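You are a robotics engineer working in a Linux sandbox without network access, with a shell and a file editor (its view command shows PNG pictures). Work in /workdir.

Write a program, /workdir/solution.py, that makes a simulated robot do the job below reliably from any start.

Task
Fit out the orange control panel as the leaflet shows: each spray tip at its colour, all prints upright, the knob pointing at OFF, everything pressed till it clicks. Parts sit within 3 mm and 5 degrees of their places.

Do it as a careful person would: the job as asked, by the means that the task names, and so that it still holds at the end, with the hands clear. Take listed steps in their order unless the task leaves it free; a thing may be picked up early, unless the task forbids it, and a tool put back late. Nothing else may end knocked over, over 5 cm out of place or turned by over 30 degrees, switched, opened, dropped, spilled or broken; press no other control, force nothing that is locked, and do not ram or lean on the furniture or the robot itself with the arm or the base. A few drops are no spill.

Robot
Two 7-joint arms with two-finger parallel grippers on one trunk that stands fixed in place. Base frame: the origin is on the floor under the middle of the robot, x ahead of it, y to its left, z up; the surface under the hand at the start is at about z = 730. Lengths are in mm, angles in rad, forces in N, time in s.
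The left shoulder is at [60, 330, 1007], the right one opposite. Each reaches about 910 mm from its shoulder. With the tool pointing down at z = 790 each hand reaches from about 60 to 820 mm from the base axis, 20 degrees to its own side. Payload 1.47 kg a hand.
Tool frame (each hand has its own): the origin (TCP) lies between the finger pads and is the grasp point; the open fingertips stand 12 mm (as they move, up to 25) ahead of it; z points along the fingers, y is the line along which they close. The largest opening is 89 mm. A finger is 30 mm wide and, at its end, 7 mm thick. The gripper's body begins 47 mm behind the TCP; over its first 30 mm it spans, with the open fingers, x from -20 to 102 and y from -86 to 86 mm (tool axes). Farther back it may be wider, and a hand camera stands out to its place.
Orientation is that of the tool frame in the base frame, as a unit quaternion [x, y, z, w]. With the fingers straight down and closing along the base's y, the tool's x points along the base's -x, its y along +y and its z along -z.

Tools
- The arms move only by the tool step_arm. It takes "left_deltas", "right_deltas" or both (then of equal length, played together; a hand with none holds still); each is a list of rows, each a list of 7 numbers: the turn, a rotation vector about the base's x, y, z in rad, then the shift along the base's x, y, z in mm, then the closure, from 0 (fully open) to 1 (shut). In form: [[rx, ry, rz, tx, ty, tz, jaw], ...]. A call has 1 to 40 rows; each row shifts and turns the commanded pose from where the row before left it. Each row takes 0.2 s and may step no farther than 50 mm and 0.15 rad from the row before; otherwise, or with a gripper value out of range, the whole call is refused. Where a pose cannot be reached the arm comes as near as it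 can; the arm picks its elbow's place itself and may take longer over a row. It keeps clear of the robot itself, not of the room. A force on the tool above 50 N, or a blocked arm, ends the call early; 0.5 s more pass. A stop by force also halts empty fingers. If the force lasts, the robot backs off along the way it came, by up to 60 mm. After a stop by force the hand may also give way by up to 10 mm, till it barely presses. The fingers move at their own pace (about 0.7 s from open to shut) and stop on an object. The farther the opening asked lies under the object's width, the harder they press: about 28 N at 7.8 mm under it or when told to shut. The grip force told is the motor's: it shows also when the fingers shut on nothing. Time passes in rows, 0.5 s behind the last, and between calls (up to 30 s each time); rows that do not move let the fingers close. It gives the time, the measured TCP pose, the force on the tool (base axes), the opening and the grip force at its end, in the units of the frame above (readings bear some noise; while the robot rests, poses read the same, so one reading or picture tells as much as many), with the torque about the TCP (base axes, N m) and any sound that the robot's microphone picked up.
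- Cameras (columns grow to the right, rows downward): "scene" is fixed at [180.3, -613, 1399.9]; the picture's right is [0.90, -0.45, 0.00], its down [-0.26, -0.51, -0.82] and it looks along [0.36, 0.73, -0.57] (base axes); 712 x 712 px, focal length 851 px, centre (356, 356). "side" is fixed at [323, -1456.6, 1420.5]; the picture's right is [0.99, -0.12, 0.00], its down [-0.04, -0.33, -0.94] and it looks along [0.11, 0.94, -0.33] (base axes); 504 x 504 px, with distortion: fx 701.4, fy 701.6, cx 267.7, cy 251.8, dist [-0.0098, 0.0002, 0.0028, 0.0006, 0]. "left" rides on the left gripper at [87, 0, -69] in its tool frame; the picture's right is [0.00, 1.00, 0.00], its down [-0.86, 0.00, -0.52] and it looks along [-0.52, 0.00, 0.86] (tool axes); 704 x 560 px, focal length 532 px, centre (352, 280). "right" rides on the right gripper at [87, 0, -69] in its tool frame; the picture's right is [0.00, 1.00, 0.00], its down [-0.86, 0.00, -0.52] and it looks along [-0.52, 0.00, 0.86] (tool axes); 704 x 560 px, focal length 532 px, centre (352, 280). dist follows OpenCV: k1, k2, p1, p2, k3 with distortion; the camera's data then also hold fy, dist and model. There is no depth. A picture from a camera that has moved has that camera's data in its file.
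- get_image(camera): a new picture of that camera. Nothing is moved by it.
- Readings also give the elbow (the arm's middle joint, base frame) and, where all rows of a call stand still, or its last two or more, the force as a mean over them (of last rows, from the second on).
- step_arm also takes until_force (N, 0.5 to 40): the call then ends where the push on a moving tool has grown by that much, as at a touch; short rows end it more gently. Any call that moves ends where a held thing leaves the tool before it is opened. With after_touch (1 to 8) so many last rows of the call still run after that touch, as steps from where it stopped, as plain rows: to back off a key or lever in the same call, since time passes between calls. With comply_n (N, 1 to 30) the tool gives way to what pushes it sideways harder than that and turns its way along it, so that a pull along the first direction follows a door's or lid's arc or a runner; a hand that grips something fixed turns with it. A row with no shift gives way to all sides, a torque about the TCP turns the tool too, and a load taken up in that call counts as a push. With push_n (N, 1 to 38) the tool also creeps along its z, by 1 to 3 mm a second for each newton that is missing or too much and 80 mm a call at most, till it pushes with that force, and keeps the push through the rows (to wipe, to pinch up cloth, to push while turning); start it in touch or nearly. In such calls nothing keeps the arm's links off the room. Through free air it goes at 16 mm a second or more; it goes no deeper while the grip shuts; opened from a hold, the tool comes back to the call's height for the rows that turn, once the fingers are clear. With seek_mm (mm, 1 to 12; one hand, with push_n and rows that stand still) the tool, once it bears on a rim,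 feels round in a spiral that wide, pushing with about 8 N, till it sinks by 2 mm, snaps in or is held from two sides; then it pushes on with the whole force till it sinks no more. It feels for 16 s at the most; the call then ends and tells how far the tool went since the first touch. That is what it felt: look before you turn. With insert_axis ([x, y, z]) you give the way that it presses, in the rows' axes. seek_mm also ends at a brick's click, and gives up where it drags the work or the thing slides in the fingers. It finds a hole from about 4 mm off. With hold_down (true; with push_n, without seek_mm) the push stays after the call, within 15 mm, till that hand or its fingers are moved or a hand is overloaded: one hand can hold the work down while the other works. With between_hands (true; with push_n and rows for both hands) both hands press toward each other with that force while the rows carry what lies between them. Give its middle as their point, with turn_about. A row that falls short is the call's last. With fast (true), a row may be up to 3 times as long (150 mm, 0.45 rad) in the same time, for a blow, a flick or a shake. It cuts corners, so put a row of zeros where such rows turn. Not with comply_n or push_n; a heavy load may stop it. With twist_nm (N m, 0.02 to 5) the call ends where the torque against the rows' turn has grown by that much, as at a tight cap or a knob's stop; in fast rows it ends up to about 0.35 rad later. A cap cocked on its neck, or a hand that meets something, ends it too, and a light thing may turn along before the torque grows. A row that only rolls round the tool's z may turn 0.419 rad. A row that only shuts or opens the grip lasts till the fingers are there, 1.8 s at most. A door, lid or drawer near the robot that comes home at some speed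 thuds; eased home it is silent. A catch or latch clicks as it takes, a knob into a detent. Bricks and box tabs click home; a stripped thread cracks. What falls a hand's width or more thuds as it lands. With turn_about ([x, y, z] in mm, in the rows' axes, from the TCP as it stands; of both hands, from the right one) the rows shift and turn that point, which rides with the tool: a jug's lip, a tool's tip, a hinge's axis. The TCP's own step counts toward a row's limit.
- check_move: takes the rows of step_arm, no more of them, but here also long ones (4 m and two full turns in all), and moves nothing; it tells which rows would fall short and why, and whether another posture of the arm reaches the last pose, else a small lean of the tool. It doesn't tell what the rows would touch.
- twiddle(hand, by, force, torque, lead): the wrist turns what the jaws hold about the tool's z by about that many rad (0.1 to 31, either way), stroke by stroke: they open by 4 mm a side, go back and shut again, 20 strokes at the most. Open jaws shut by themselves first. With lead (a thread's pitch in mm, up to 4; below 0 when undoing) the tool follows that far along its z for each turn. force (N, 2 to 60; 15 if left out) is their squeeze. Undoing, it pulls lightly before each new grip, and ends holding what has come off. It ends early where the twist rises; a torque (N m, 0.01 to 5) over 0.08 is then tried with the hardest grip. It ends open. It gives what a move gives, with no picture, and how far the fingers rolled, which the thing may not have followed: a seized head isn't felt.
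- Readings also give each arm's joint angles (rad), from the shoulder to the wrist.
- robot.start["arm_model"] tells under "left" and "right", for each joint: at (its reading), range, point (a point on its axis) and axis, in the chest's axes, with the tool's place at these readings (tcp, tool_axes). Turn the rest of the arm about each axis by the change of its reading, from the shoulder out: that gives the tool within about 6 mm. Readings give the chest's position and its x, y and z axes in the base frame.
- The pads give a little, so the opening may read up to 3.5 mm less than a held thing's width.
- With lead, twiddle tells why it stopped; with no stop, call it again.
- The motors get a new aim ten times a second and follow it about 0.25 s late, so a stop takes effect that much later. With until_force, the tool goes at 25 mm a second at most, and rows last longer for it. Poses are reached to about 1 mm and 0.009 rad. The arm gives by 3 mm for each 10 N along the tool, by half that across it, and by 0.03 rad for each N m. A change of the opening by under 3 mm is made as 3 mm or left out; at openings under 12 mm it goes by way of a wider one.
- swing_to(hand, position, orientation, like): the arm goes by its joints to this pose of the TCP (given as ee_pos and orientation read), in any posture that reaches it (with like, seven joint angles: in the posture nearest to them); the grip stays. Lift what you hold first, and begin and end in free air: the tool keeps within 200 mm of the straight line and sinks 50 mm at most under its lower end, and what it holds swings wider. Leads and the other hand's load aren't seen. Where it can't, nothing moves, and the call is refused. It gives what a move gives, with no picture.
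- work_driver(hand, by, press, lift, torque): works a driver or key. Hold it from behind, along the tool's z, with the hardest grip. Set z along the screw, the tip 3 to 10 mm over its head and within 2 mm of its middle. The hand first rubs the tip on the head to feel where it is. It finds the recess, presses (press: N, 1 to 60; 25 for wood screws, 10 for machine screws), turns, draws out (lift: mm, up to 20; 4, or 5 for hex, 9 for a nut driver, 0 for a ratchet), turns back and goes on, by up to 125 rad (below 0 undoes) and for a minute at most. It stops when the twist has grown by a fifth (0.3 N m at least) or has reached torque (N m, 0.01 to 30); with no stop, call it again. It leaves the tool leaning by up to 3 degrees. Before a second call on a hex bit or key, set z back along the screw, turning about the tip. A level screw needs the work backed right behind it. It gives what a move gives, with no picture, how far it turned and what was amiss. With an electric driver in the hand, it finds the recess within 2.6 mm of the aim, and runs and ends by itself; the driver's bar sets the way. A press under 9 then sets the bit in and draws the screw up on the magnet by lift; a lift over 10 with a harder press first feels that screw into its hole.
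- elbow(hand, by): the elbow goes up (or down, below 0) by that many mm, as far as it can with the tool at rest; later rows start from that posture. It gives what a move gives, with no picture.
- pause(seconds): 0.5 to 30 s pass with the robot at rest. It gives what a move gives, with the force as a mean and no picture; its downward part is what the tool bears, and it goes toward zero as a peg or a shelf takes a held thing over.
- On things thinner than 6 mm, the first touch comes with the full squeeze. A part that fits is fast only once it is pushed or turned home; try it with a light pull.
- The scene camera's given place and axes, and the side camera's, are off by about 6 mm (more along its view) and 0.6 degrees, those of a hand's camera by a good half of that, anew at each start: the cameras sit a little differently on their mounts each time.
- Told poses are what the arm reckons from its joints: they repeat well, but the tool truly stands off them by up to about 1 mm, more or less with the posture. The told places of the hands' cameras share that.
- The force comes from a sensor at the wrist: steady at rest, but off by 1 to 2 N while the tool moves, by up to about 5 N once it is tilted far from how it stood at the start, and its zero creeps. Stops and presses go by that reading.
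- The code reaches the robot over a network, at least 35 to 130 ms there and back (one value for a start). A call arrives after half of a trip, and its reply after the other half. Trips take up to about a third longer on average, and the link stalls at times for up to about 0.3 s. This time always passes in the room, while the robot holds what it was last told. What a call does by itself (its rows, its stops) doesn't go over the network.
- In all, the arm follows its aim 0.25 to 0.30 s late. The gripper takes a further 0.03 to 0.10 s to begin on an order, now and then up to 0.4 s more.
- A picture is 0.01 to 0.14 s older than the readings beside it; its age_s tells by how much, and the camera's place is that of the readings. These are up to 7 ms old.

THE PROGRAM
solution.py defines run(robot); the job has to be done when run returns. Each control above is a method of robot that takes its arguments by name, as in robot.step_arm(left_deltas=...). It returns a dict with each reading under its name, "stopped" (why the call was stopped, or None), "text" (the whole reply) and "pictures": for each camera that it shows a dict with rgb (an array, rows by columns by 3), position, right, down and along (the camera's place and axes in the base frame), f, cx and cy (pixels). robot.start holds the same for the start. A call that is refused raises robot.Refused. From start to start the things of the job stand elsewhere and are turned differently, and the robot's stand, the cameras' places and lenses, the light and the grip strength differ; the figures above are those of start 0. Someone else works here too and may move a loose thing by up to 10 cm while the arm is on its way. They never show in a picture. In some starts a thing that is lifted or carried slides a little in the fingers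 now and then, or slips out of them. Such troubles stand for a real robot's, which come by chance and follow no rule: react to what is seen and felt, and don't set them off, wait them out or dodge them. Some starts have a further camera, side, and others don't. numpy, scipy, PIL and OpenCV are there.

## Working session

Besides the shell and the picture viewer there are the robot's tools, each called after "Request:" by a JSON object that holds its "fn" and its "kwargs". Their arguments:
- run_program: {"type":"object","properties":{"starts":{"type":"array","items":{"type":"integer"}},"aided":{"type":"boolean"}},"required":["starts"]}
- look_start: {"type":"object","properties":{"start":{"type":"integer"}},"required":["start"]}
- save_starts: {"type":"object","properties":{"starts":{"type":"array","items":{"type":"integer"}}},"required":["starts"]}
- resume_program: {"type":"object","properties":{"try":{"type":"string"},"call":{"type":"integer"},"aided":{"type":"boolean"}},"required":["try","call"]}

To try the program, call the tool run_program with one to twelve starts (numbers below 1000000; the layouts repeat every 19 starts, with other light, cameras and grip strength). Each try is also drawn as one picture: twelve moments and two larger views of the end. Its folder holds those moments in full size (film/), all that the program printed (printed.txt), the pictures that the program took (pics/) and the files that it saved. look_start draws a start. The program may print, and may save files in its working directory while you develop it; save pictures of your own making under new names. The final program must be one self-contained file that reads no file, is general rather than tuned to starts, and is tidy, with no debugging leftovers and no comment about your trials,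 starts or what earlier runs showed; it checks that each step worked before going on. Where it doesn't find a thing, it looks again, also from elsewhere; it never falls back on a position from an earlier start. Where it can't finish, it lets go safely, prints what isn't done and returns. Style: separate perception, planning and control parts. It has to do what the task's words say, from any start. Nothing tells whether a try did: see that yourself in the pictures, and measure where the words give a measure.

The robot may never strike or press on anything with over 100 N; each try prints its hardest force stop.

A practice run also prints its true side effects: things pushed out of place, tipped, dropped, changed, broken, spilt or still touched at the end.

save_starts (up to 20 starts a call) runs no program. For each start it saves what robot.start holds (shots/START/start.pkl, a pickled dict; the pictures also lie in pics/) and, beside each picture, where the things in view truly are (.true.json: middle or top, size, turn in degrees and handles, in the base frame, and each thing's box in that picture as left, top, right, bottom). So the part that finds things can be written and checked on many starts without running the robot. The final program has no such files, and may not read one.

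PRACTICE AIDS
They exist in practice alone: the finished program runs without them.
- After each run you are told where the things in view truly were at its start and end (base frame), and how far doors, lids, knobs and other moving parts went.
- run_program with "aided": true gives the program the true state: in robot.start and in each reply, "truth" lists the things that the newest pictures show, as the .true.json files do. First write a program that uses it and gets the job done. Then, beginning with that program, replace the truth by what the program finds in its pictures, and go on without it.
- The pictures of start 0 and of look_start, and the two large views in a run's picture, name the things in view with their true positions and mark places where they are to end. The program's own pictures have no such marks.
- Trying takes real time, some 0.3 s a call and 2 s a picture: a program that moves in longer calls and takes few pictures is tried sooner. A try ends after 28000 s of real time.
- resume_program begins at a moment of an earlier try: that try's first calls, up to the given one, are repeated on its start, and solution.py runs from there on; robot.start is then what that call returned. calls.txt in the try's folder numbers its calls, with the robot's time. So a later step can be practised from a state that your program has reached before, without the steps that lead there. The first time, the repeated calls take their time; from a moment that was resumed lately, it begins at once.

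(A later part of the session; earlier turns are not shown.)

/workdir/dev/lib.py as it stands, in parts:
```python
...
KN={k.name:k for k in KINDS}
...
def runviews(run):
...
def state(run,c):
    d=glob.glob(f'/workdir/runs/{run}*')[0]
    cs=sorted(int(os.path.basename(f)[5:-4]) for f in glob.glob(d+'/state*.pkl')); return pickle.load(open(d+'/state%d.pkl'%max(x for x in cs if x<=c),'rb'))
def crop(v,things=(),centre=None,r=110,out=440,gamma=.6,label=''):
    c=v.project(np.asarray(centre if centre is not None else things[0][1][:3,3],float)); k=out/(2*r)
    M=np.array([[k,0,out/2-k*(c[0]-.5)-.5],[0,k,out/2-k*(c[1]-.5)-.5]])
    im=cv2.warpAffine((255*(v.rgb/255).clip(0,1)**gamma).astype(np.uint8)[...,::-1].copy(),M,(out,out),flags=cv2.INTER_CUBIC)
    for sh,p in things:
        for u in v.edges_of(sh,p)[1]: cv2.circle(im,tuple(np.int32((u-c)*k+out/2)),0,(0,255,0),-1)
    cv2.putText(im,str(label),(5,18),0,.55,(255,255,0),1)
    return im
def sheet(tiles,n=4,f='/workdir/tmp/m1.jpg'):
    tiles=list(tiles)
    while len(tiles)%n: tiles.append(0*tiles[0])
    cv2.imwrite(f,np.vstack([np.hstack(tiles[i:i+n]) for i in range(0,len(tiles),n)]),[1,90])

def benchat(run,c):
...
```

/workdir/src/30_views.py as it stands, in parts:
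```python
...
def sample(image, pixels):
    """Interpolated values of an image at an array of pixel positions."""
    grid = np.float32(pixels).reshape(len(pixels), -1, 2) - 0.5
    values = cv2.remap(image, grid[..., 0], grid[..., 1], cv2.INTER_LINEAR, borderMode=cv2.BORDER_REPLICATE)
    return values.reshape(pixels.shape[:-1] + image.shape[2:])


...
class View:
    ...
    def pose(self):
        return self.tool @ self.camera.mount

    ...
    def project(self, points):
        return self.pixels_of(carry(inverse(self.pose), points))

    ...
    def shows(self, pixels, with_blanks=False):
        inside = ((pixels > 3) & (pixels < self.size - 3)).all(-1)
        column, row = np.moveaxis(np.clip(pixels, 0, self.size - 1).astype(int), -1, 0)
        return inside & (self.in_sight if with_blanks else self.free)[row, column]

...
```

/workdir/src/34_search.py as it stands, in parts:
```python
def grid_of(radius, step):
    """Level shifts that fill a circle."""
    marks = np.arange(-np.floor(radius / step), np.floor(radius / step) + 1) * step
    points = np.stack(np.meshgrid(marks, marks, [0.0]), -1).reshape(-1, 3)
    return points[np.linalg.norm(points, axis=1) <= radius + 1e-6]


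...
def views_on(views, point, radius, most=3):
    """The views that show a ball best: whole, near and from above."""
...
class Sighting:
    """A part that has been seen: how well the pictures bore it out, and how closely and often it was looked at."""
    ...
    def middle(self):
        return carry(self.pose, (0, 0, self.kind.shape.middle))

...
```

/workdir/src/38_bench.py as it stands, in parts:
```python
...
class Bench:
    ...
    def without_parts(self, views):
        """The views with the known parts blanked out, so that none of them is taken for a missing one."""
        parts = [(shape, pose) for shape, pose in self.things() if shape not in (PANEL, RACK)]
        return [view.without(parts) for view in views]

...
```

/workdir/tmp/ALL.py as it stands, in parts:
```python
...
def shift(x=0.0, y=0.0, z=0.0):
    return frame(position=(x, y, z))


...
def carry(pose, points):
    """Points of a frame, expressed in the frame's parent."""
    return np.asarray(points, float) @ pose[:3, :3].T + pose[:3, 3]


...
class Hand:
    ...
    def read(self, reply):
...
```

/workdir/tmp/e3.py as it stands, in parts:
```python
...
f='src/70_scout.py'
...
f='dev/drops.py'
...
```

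```bash
cd /workdir; for s in 3 5; do echo "### $s"; grep -B7 -A3 "STOPPED" runs/027_start$s/notes.txt | grep -v "stock" | cut -c1-220 | grep -B7 -A3 -i "force\|block"; done; grep -h "inspect\|DROP\|SETBACK" runs/027_start*/notes.txt | cut -c1-150
```

```text
### 3
251 touch [0.7 0.0 1.7|-0.1 0.2 0.2] [0.1 -0.4 1.1] True
258 panel 0.67 [0.0 0.1 0.0|-0.0 -0.0 -0.0]
260 top [0.3 0.1 1.6|-0.3 0.2 0.3] [0.0 -0.3 0.8]
261    7 [1.1 -0.3 1.6|-0.3 -0.0 0.5] [-1.5 0.4 5.9]
262    17 [1.0 -0.3 1.4|-0.4 -0.3 0.3] [-3.2 1.1 14.2]
263    21 [1.0 -0.2 1.3|-0.6 -0.5 0.3] [-5.0 1.3 20.8]
264 HEARD snap
264 STOPPED stopped in row 2 (left hand): the force on the tool passed its limit at 50 N (the readings are from after the stop); the commanded pose is now the measured one
264    25 [1.5 0.1 0.5|-0.3 -0.3 0.3] [-6.3 1.6 27.1]
265 == grommet [727.5 199.7 737.5] up0 [('left', 0, (1.3))]
269 seen 0.72 [-0.2 -0.5 -0.1|0.1 -0.3 0.0]
### 5
338 panel 0.74 [0.8 0.9 -0.0|-0.0 -0.1 -0.4]
343 top [-0.3 -0.1 0.9|0.0 0.1 0.2] [-0.5 -0.3 0.4]
344    7 [0.6 -0.4 0.9|-0.1 -0.1 0.2] [-2.4 -0.3 5.4]
345    17 [0.9 -0.4 0.9|-0.2 -0.6 0.2] [-3.3 0.1 13.0]
346    21 [0.8 -0.3 0.9|-0.2 -0.9 0.3] [-3.5 0.1 19.3]
347    25 [0.7 -0.3 0.9|-0.3 -1.1 0.3] [-4.3 0.3 24.4]
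348    30 [0.6 -0.3 0.9|-0.4 -1.4 0.2] [-5.5 0.7 29.3]
349 STOPPED stopped in row 3 (left hand): the arm was blocked (hand on something outside); the commanded pose is now the measured one
349    36 [1.4 0.0 1.1|-0.4 -1.4 0.2] [-7.1 0.9 35.2]
350 == grommet [783.1 384.2 736.7] up0 [('left', 12, (1.6))]
354 seen 0.66 [-0.5 -0.3 0.1|-0.1 0.2 -0.0]
--
607 push [0.9 -0.3 4.8|-0.3 -0.5 0.0] [-2.6 0.1 4.5]
608 seek [0.5 -5.0 1.0|-0.3 -0.5 0.2] [-0.8 -0.2 7.8]
615 panel 0.71 [-2.7 2.4 -0.0|0.0 -0.1 -0.6]
621 top [0.5 -0.1 1.3|0.1 0.1 0.1] [-0.6 -0.2 1.0]
622    7 [1.2 -0.6 1.3|0.0 -0.2 0.2] [-1.6 0.6 4.8]
623    17 [1.0 -0.5 1.1|-0.1 -0.7 0.2] [-2.9 1.7 12.5]
624 HEARD snap
624 STOPPED stopped in row 3 (left hand): the force on the tool passed its limit at 50 N (the readings are from after the stop); the commanded pose is now the measured one
624    21 [0.6 -0.5 0.2|-0.2 -0.9 0.1] [-3.1 2.2 18.6]
625 SETBACK Setback('no part can be brought to the grommet at (104, 40) on the panel') 
671 slab 0.78 [728.3 114.7 764.3] -88.30
--
2009 push [-0.8 -0.0 6.5|-0.0 -0.5 -0.0] [0.1 -0.3 3.4]
2016 panel 0.65 [-0.6 0.4 -0.2|0.1 0.0 0.1]
2023 top [0.3 -0.1 6.3|0.2 -0.3 -0.1] [-0.4 -0.5 1.4]
2024    7 [1.0 -0.6 6.0|-0.0 -0.6 -0.2] [-1.1 -0.5 4.1]
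2025    17 [0.8 -0.9 5.6|-0.3 -1.1 -0.2] [-1.3 -0.6 11.4]
2026    21 [0.5 -0.7 4.7|-0.4 -1.4 -0.1] [-1.8 -0.8 17.2]
2027 HEARD snap
2027 STOPPED stopped in row 3 (left hand): the force on the tool passed its limit at 50 N (the readings are from after the stop); the commanded pose is now the measured one
2027    25 [-0.4 1.0 0.1|-0.5 -1.4 -0.1] [-1.8 -0.5 19.4]
2028 == yellow tip [380.2 -82.8 740.9] up89 [('left', 55, (2.5))]
2033 seen 0.63 [0.1 -0.5 -0.1|-0.1 -0.4 -0.1]
91 DROP over [564.5 170.2 899.9]
92 SETBACK Setback('the grommet slipped out of the fingers') 
174 inspect grommet 0.44 [564.2 170.3 772.6] 5 0.42 [564.4 170.3 772.5] up0
282 DROP lift [725.7 199.6 855.7]
283 SETBACK Setback('the grommet slipped out of the fingers') 
363 inspect grommet 0.56 [703.6 205.6 737.1] 4 0.55 [703.6 205.2 738.0] up180
482 DROP lift [709.2 204.7 847.1]
483 SETBACK Setback('the grommet slipped out of the fingers') 
560 inspect grommet 0.60 [722.3 116.8 737.7] 3 0.69 [722.3 116.7 738.0] up0
629 DROP lift [482.6 249.7 863.4]
630 SETBACK Setback('the meter slipped out of the fingers') 
712 inspect meter 0.61 [389.7 282.8 743.1] 5 0.58 [389.9 282.6 743.8] up180
723 inspect indicator 0.58 [304.5 373.4 740.9] 3 0.52 [304.6 373.7 741.3] up75
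746 DROP lift [469.7 17.1 858.6]
747 SETBACK Setback('the gauge slipped out of the fingers') 
831 inspect gauge 0.76 [470.0 -1.7 743.2] 5 0.77 [469.8 -1.7 744.4] up0
1010 DROP over [587.8 40.1 902.2]
1011 SETBACK Setback('the rocker slipped out of the fingers') 
1093 inspect rocker 0.33 [588.1 43.7 764.1] 5 0.36 [587.4 44.2 762.9] up2
1110 inspect rocker 0.27 [575.5 -334.3 743.5] 5 0.18 [576.3 -340.7 746.6] up157
1242 DROP over [514.2 -25.8 905.5]
1243 SETBACK Setback('the knob slipped out of the fingers') 
1326 inspect knob 0.51 [510.2 -30.1 739.8] 5 0.56 [510.1 -29.9 740.0] up0
1511 DROP lift [336.5 73.0 868.0]
1512 SETBACK Setback('the yellow tip slipped out of the fingers') 
1594 inspect yellow tip 0.51 [436.1 185.7 746.2] 5 0.53 [435.5 185.8 746.3] up179
1750 SETBACK Setback('the yellow tip slipped out of the fingers') 
1832 inspect yellow tip 0.59 [371.5 -15.0 746.4] 5 0.55 [371.8 -14.7 747.0] up180
125 DROP lift [747.7 340.0 867.2]
126 SETBACK Setback('the grommet slipped out of the fingers') 
190 inspect grommet 0.44 [765.5 269.0 742.8] 3 0.35 [765.3 269.6 743.2] up90
265 inspect grommet 0.24 [766.8 273.2 737.5] 3 0.35 [765.4 269.4 743.1] up90
279 inspect grommet 0.11 [680.3 -154.5 741.6] 4 0.13 [680.1 -170.0 743.1] up90
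295 inspect grommet 0.21 [626.4 -427.0 741.5] 5 0.34 [646.4 -431.5 742.3] up103
367 DROP over [758.5 108.5 904.0]
368 SETBACK Setback('the grommet slipped out of the fingers') 
437 inspect grommet 0.24 [755.4 109.8 771.8] 4 0.38 [755.5 109.4 771.1] up0
520 inspect grommet 0.17 [594.2 40.0 737.4] 5 0.17 [592.9 34.5 737.5] up0
625 SETBACK Setback('no part can be brought to the grommet at (104, 40) on the panel') 
754 inspect grommet 0.29 [766.2 273.0 743.5] 3 0.39 [766.3 273.8 743.0] up90
946 DROP lift [595.7 301.3 868.8]
947 SETBACK Setback('the gauge slipped out of the fingers') 
1017 inspect gauge 0.83 [622.5 201.8 743.6] 5 0.83 [622.9 202.1 743.1] up0
1033 inspect knob 0.54 [550.5 211.4 739.1] 5 0.59 [550.9 211.8 739.0] up0
1159 DROP lift [430.3 312.2 860.1]
1160 SETBACK Setback('the indicator slipped out of the fingers') 
1227 inspect indicator 0.52 [435.1 326.9 740.7] 4 0.59 [435.4 327.0 740.8] up75
1250 SETBACK Setback('the indicator slipped out of the fingers') 
1317 inspect indicator 0.52 [435.2 326.6 740.7] 4 0.57 [435.2 326.6 740.7] up75
1576 DROP over [752.6 57.2 909.4]
1577 SETBACK Setback('the white tip slipped out of the fingers') 
1646 inspect white tip 0.48 [755.6 41.4 775.8] 4 0.26 [754.3 43.2 775.8] up90
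1669 inspect white tip 0.35 [593.4 -196.3 746.2] 5 0.34 [596.1 -193.8 749.5] up157
1748 inspect white tip 0.57 [756.1 41.6 775.5] 4 0.23 [754.5 43.2 776.0] up90
1761 inspect white tip 0.15 [807.1 28.3 774.8] 3 0.14 [796.0 45.5 747.9] up25
1774 inspect white tip 0.11 [705.1 -165.8 740.3] 4 0.14 [687.0 -164.3 743.2] up65
1886 SETBACK Setback("the white tip didn't go in") 
1969 inspect white tip 0.72 [427.6 56.5 746.8] 5 0.55 [427.6 56.4 746.2] up0
2053 DROP over [667.1 145.2 907.9]
2054 SETBACK Setback('the yellow tip slipped out of the fingers') 
2127 inspect yellow tip 0.56 [613.8 154.6 741.0] 5 0.50 [614.3 154.9 740.5] up90
2236 DROP over [315.0 56.3 873.9]
2237 SETBACK Setback('the green tip slipped out of the fingers') 
2305 inspect green tip 0.14 [810.7 87.5 741.0] 3 0.24 [791.5 88.1 747.2] up41
2381 inspect green tip 0.17 [794.4 91.2 740.3] 3 0.13 [782.5 92.3 782.5] up125
2381 SETBACK Setback('no part can be brought to the green tip at (0, 40) on the panel') 
2511 inspect green tip 0.17 [794.6 91.0 740.4] 3 0.16 [794.3 94.9 780.8] up116
2511 SETBACK Setback('no part can be brought to the green tip at (0, 40) on the panel') 
2576 inspect green tip 0.12 [770.4 95.1 775.0] 3 0.12 [780.1 85.3 782.2] up152
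2640 SETBACK Setback('no part can be brought to the green tip at (0, 40) on the panel') 
2710 inspect green tip 0.12 [767.6 95.6 773.4] 3 0.15 [775.6 93.2 774.9] up73
2774 SETBACK Setback('no part can be brought to the green tip at (0, 40) on the panel') 
2896 SETBACK Setback('no part can be brought to the green tip at (0, 40) on the panel') 
```

```bash
cd /workdir && p(){ echo "--- $1 $2"; awk -v a=$2 -v b=$3 '$1>=a && $1<=b' runs/027_start$1/notes.txt | grep -v "stock\|slab\|rack" | cut -c1-170; }; p 5 325 343; p 5 1227 1250; p 5 1317 1345; p 5 1775 1890; p 3 1594 1750
```

```text
--- 5 325
328 hover [0.5 0.1 7.5|0.0 -0.4 -0.2]
329 touch [0.3 -0.1 5.4|0.0 -0.3 -0.2] [-0.9 -0.4 0.1] True
330 push [1.2 -0.2 5.2|-0.1 -0.9 -0.3] [-2.3 -0.0 5.0]
331 HEARD snap
331 STOPPED stopped in row 3 (left hand): it sank and bears again, or is held from two sides; the commanded pose is now the measured one
331 seek [0.4 -0.3 -0.3|-0.2 -0.4 -0.4] [-2.4 -0.0 6.5]
338 panel 0.74 [0.8 0.9 -0.0|-0.0 -0.1 -0.4]
343 top [-0.3 -0.1 0.9|0.0 0.1 0.2] [-0.5 -0.3 0.4]
--- 5 1227
1227 inspect indicator 0.52 [435.1 326.9 740.7] 4 0.59 [435.4 327.0 740.8] up75
1227 == indicator [435.6 328.4 740.4] up75 [('left', 45, (2.0)), ('left', 0, (1.2))]
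1231 seen 0.54 [0.2 -0.5 0.0|-0.5 -0.2 -1.1]
1234 seen 0.60 [0.1 0.6 0.0|-0.1 -0.6 -2.2]
1247 grip 21.80 22 26.10 [-0.9 -0.3 0.2] [-0.1 -0.1 0.2|-0.0 -0.0 0.2]
1248 STOPPED stopped in row 4 (left hand): the held thing left the tool; the commanded pose is now the measured one
1250 SETBACK Setback('the indicator slipped out of the fingers') 
--- 5 1317
1317 inspect indicator 0.52 [435.2 326.6 740.7] 4 0.57 [435.2 326.6 740.7] up75
1317 == indicator [435.5 327.9 740.3] up75 [('left', -35, (2.3)), ('left', 0, (1.2))]
1322 seen 0.65 [-0.3 0.3 -0.0|-0.0 -0.0 -0.1]
1325 seen 0.64 [0.0 -0.2 0.0|-0.1 -0.0 -0.2]
1330 grip 21.40 22 26.70 [-0.6 -0.5 0.3] [0.7 -0.0 -0.1|0.2 0.1 0.1]
1336 in hand 0.72 [-0.0 -0.1 -0.4|0.0 -0.9 -0.0] 21.40
1338 down [0.3 -0.0 0.8|0.2 0.1 -0.0] True
1340 == indicator [425.3 55.0 741.8] up0 [('left', 0, (1.2))]
1344 seen 0.82 [1.5 0.8 -0.0|-0.1 0.1 -0.0]
--- 5 1775
1779 seen 0.52 [0.6 -0.2 0.1|-0.0 0.0 -1.5]
1780 == white tip [754.7 42.6 776.1] up90 [('left', 'E0_33', (1.9)), ('left', 55, (2.3))]
1784 seen 0.52 [-0.1 0.1 0.0|0.1 -0.1 0.1]
1787 seen 0.51 [-0.2 0.1 0.1|0.1 -0.1 0.5]
1794 grip 33.90 33.00 27.00 [0.2 0.6 2.1] [-0.3 0.2 0.9|0.3 -0.3 -0.1]
1799 down [-0.1 -0.1 1.7|0.1 -0.2 0.4] True
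1801 == white tip [424.9 54.9 741.0] up90 [('left', 55, (2.3))]
1806 seen 0.49 [-0.2 0.8 -0.0|0.0 -0.5 -1.3]
1809 seen 0.45 [0.0 -0.1 0.4|-0.0 -0.1 0.4]
1815 grip 21.80 21.90 26.30 [-0.4 -0.2 0.4] [-0.3 -0.2 -0.3|-0.1 0.1 -0.2]
1823 in hand 0.70 [0.1 -0.1 -1.2|-0.1 -0.1 -0.2] 21.80
1823 panel 0.70 [-0.1 0.3 0.1|-0.0 -0.0 -0.2]
1826 in hand 0.71 [0.2 0.0 -0.2|-0.1 -0.2 -0.1] 21.80
1826 panel 0.64 [-0.6 -0.7 -0.0|0.1 0.0 0.2]
1829 in hand 0.70 [-0.1 0.0 0.1|-0.1 -0.1 -0.1] 21.80
1829 panel 0.60 [0.1 0.1 0.1|0.0 0.0 0.0]
1838 hover [0.8 -0.4 18.7|0.2 -0.1 0.2]
1839 touch [0.5 -0.5 17.8|0.2 -0.1 0.2] [-0.8 -0.2 0.3] True
1840 STOPPED stopped in row 3 (left hand): it sank and bears again, or is held from two sides; the commanded pose is now the measured one
1840 seek [-0.2 -1.1 9.6|-0.2 -1.0 0.2] [-2.5 0.6 6.0]
1841 push [-0.2 -1.1 9.5|-0.2 -1.4 0.4] [-2.9 0.3 4.7]
1842 seek [3.0 -1.6 8.1|-0.1 -2.0 0.3] [-1.2 -0.2 7.8]
1843 push [3.1 -1.6 8.1|0.0 -1.8 0.6] [0.5 1.2 7.1]
1844 seek [3.9 -4.3 8.2|-0.2 -1.9 0.6] [-1.0 -0.3 8.0]
1847 in hand 0.66 [0.2 0.1 0.0|-0.1 1.9 -0.1] 21.40
1847 panel 0.43 [6.3 -7.2 0.1|-0.0 -0.0 1.6]
1850 in hand 0.68 [0.0 -0.0 0.2|0.1 0.6 0.1] 21.40
1850 panel 0.62 [2.1 1.0 0.1|0.0 0.0 -1.2]
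1859 hover [-0.4 -0.0 18.7|0.1 -0.0 0.1]
1860 touch [0.0 -0.1 17.9|0.1 -0.0 0.1] [-0.4 -0.8 0.3] True
1861 STOPPED stopped in row 3 (left hand): it sank and bears again, or is held from two sides; the commanded pose is now the measured one
1861 seek [-0.4 0.2 9.0|0.0 -0.3 0.2] [-1.6 -0.1 2.7]
1862 push [-0.5 0.2 9.0|-0.0 -0.4 0.3] [-1.7 -0.3 1.6]
1863 seek [-0.8 -4.4 8.5|0.2 -0.6 -0.2] [-0.8 -0.3 4.6]
1866 in hand 0.69 [0.1 -0.0 -0.1|0.0 0.1 0.1] 21.40
1866 panel 0.63 [-4.4 -3.8 -0.1|0.1 0.0 -1.4]
1869 in hand 0.66 [-0.1 0.0 0.1|0.0 0.2 0.0] 21.40
1869 panel 0.61 [0.1 -0.4 0.0|0.0 0.0 0.0]
1878 hover [-0.6 0.4 18.8|0.1 -0.3 -0.0]
1879 touch [-0.4 0.3 14.3|0.1 -0.3 -0.0] [-0.6 -0.6 1.0] True
1880 push [-0.6 0.2 12.7|0.0 -0.6 0.1] [-2.4 0.5 3.9]
1881 push [-0.6 0.1 9.1|0.0 -0.5 0.1] [-1.4 0.3 4.2]
1882 push [-0.6 0.1 8.8|0.1 -0.5 -0.0] [-1.8 -0.0 6.1]
1883 seek [0.1 -3.5 7.7|0.3 -1.1 1.0] [-1.1 -0.4 8.0]
1884 push [0.2 -3.3 7.7|0.1 -0.8 0.3] [0.8 0.8 7.2]
1885 seek [-0.5 -7.1 7.4|-0.0 -0.9 -0.2] [-0.8 -0.5 8.1]
1886 SETBACK Setback("the white tip didn't go in") 
--- 3 1594
1594 inspect yellow tip 0.51 [436.1 185.7 746.2] 5 0.53 [435.5 185.8 746.3] up179
1594 == green tip [750.4 -120.0 741.4] up90 [('right', 55, (2.6))]
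1599 seen 0.64 [-0.2 0.5 -0.1|-0.7 0.3 0.1]
1602 seen 0.68 [0.1 -0.1 0.4|-0.2 0.1 0.0]
1608 grip 22.00 21.90 25.50 [-0.6 -0.6 -1.0] [-0.6 0.0 0.5|-0.2 -0.1 0.2]
1614 in hand 0.82 [0.4 -0.1 -0.8|0.1 -0.7 0.1] 22.00
1614 panel 0.66 [-1.0 0.4 0.2|0.0 -0.0 -0.2]
1617 in hand 0.79 [-0.1 -0.0 0.0|0.1 -0.2 0.1] 22.00
1617 panel 0.64 [0.1 -0.1 0.6|0.0 -0.0 0.1]
1620 in hand 0.78 [0.2 0.0 -0.1|-0.0 0.1 -0.0] 22.00
1620 panel 0.63 [0.1 -0.0 0.0|0.0 0.0 0.0]
1629 hover [-0.3 0.2 18.2|-0.2 -0.1 -0.0]
1630 touch [-0.2 -0.1 14.0|-0.2 -0.1 -0.0] [-0.5 -0.5 -1.0] True
1631 push [-0.3 0.1 7.1|-0.2 -0.2 -0.0] [-1.6 -1.1 1.5]
1639 panel 0.67 [1.0 0.1 0.1|-0.1 0.0 0.1]
1646 top [0.4 0.0 5.7|0.1 0.2 -0.0] [0.2 -1.1 1.7]
1647    7 [0.4 -0.1 5.2|-0.0 0.1 -0.0] [-0.7 -0.9 4.9]
1648 HEARD snap
1648    17 [-0.1 0.6 -0.6|-0.3 -0.4 -0.0] [-1.2 -0.6 10.3]
1649 == black tip [487.5 -125.8 741.0] up91 [('right', -45, (2.8))]
1654 seen 0.52 [-0.1 0.4 -0.0|-0.1 -0.1 -0.1]
1657 seen 0.64 [-0.1 -0.3 0.0|-0.1 -0.0 -0.2]
1667 grip 22.00 21.90 25.40 [-0.7 -0.2 -0.6] [-0.2 -0.1 0.5|-0.4 -0.0 -0.0]
1670 refused 3 it found no way there; nothing moved [ 0.08  0.3   0.01  2.06  0.82  1.19 -2.33] [0.23 0.9  0.   1.04 0.8  1.37 1.25]
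1674 in hand 0.79 [0.3 -0.2 -0.1|0.2 -0.3 -0.2] 22.00
1674 panel 0.71 [0.7 -0.6 0.2|0.1 0.1 -0.1]
1677 in hand 0.81 [0.1 0.0 -0.1|0.0 -0.3 -0.0] 22.00
1677 panel 0.67 [0.1 -0.5 0.2|0.1 0.1 0.1]
1680 in hand 0.78 [0.1 -0.0 -0.1|0.0 -0.3 -0.0] 22.00
1680 panel 0.63 [-0.4 0.4 -0.0|-0.0 0.0 0.0]
1689 hover [-0.8 0.3 18.4|0.2 0.1 -0.3]
1690 touch [-0.4 0.3 11.5|0.3 0.2 -0.3] [-0.4 -0.1 0.0] True
1691 push [-0.1 0.5 6.5|-0.1 0.3 -0.2] [-1.0 -0.4 1.7]
1698 panel 0.69 [-0.4 0.4 -0.0|-0.0 0.0 -0.1]
1702 top [0.5 -0.1 5.9|0.1 0.1 -0.0] [-0.8 -0.7 -0.7]
1703    7 [1.7 0.2 5.6|0.1 -0.2 -0.1] [-1.8 -1.9 5.0]
1704    17 [1.0 0.5 3.8|0.0 -0.7 -0.1] [-3.0 -2.3 12.1]
1705 HEARD snap
1705    21 [-0.5 0.1 -0.6|0.2 -0.9 -0.1] [-4.0 -2.6 16.3]
1706 == yellow tip [435.5 185.8 745.8] up179 [('right', -125, (2.7)), ('right', -35, (2.2))]
1711 seen 0.76 [-0.6 -0.1 0.0|-0.2 -0.2 -0.0]
1714 seen 0.73 [0.0 0.1 0.1|-0.2 -0.0 -0.0]
1722 grip 22.00 21.90 26.00 [-0.4 -0.9 -1.0] [0.1 -0.0 -0.1|0.3 0.1 0.0]
1728 in hand 0.74 [-0.6 -0.1 0.2|0.2 3.8 0.3] 21.60
1730 down [-0.9 0.9 4.6|0.4 0.2 -0.0] True
1732 == yellow tip [334.1 55.9 741.0] up90 [('right', -35, (2.2))]
1737 seen 0.66 [-1.2 1.0 0.0|-0.5 -0.5 0.3]
1740 seen 0.69 [0.2 0.1 0.0|0.2 0.2 -0.2]
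1747 grip 21.60 21.90 24.80 [-0.9 -1.1 -0.8] [0.2 -0.5 0.1|-0.1 -0.1 -0.1]
1750 HEARD thud
1750 STOPPED stopped (right hand): the held thing left the tool; the commanded pose is now the measured one
1750 SETBACK Setback('the yellow tip slipped out of the fingers') 
```

```bash
cd /workdir && cat > tmp/g9.py <<'E'
exec(open('/workdir/dev/lib.py').read())
def desc(s): return '%.2f %s up%.0f'%(s.score,s.middle.round(),np.degrees(np.arccos(s.pose[2,2].clip(-1,1))))
T=[]
def look(run,lo,hi,st,name,near):
    get=runviews(run); b,_=benchat(run,st)
    c=[p for p in b.loose if p.kind.name==name and np.linalg.norm(p.middle-near)<12]
    k=KN[name]
    if c: p=c[0]; b.loose.remove(p)
    else:
        s=min((s for s in b.seats if s.kind is k),key=lambda s:np.linalg.norm((b.panel@s.local)[:3,3]-near)); s.filled=False; p=Sighting(k,b.panel@s.local@shift(z=1.5),0)
    cs=[c for c in get.calls if lo<c<=hi]; V=[get(c) for c in cs]; W=b.without_parts(V); z=grid_of(.7,.7)
    ch=views_on(V,p.middle,k.shape.radius+6)
    print(run,desc(p))
    for c,v,w in zip(cs,V,W):
        print('  ',c,v in ch,'whole %.2f %.2f blanked %.2f %.2f'%tuple(f(k.shape,p.pose,x,z).max() for x in (v,w) for f in (edge_likeness,colour_likeness)))
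        im=crop(w,[(k.shape,p.pose)],p.middle,r=60,out=300,label=c); T.append(im)
look('027_start5',1735,1748,1775,'white tip',(755,42,776))
look('027_start5',742,754,754,'grommet',(766,273,743))
look('027_start5',425,437,521,'grommet',(755,109,771))
sheet(T,4)
E
python3 tmp/g9.py
```

```text
027_start5 0.23 [755.  43. 776.] up90
   1737 True whole 0.44 0.70 blanked 0.49 0.38
   1740 True whole 0.46 0.67 blanked 0.55 0.61
   1745 True whole 0.54 0.69 blanked 0.62 0.29
   1748 False whole 0.60 0.72 blanked 0.63 0.44
027_start5 0.39 [766. 274. 743.] up90
   743 False whole 0.00 0.37 blanked 0.00 0.37
   748 True whole 0.70 0.77 blanked 0.70 0.82
   751 True whole 0.27 0.44 blanked 0.27 0.44
   754 True whole 0.62 0.78 blanked 0.62 0.78
027_start5 0.38 [755. 109. 771.] up0
   426 True whole 0.70 0.45 blanked 0.70 0.49
   429 True whole 0.78 0.33 blanked 0.78 0.38
   434 False whole 0.78 0.35 blanked 0.78 0.39
   437 True whole 0.81 0.51 blanked 0.81 0.64
```

View /workdir/tmp/m1.jpg

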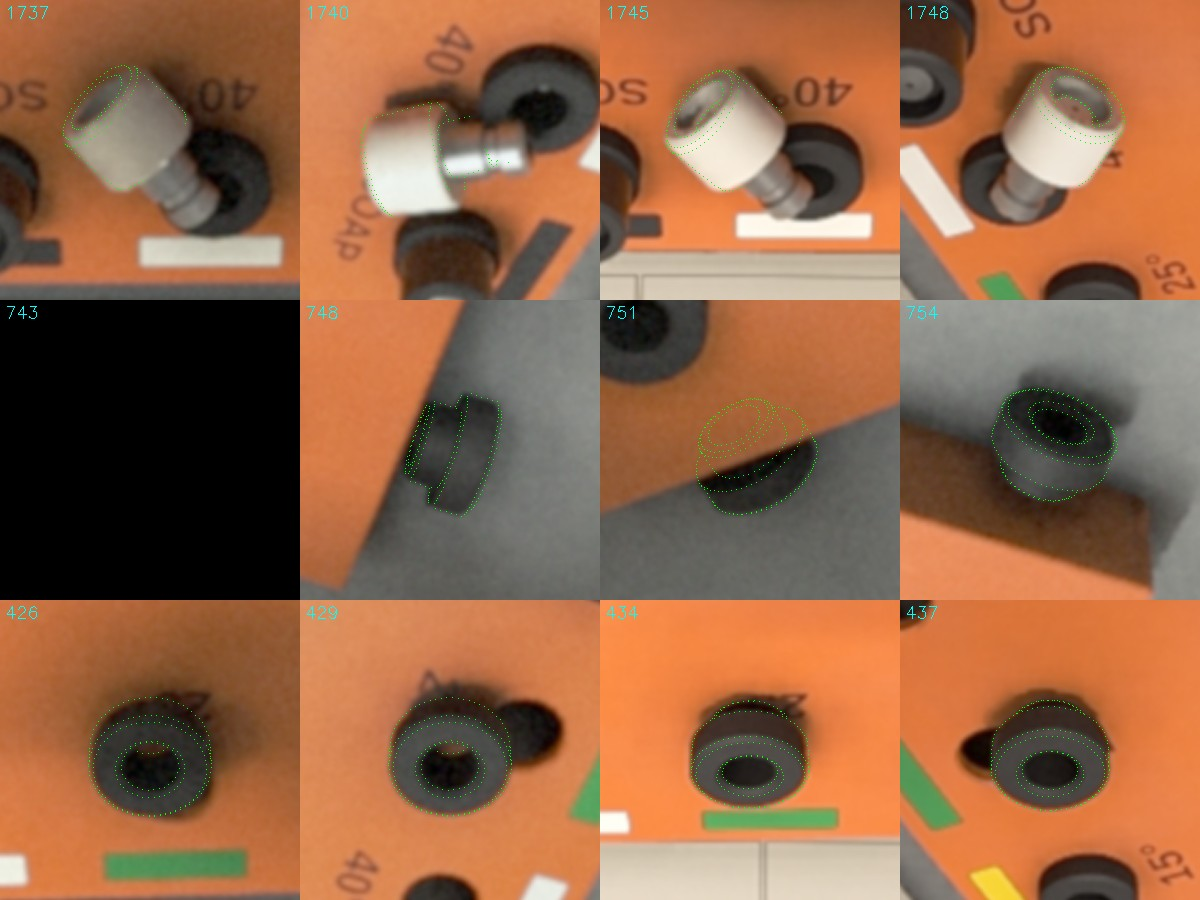

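```bash
cd /workdir && cat > tmp/g10.py <<'E'
exec(open('/workdir/dev/lib.py').read())
for run in ['020_start1','020_start2','020_start3','020_start4','024_start24','024_start25','024_start26','024_start27','024_start28','024_start29','026_start0','026_start9','027_start5']:
    get=runviews(run); c0=min(int(os.path.basename(f)[5:-4]) for f in glob.glob(f'/workdir/runs/{run}/state*.pkl')); P=state(run,c0)['panel']; r=[]
    for c in [c for c in get.calls if c<=c0][-7:]:
        v=get(c); on=carry(P,np.array([(u,w,0) for u in range(-130,131,10) for w in (5,-62)])); off=carry(P,np.array([(u,-115,-34) for u in range(-130,131,10)]))
        a,b=(v.project(x) for x in (on,off)); a,b=a[v.shows(a)],b[v.shows(b)]
        if len(a)>9 and len(b)>9: r.append(np.median(sample(v.tones,a[None])[0,:,0])-np.median(sample(v.tones,b[None])[0,:,0]))
    print(run,np.array(r))
E
python3 tmp/g10.py
```

```text
020_start1 [-0.24 -0.14 -0.09 -0.1  -0.04 -0.39 -0.25]
020_start2 [-0.37 -0.12 -0.21  0.7  -0.36 -0.22]
020_start3 [-0.34 -0.19 -0.06 -0.05  0.07 -0.27  0.03]
020_start4 [-0.24 -0.22 -0.09 -0.09 -0.11  0.06 -0.31]
024_start24 [-0.43 -0.17 -0.47 -0.16  0.08 -0.36]
024_start25 [-0.3  -0.07 -0.05 -0.01 -0.03 -0.37 -0.21]
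024_start26 [-0.21 -0.18 -0.2  -0.05 -0.15 -0.3  -0.26]
024_start27 [-0.39 -0.31 -0.16 -0.22 -0.16 -0.   -0.36]
024_start28 [-0.39 -0.22 -0.2  -0.12 -0.12 -0.34 -0.28]
024_start29 [-0.23 -0.09 -0.03 -0.13  0.06 -0.29 -0.01]
026_start0 [-0.35 -0.16 -0.17 -0.04 -0.04 -0.31 -0.21]
026_start9 [-0.35 -0.24 -0.23 -0.11 -0.14 -0.41 -0.34]
027_start5 [-0.4  -0.02 -0.45 -0.16 -0.01 -0.44]
```

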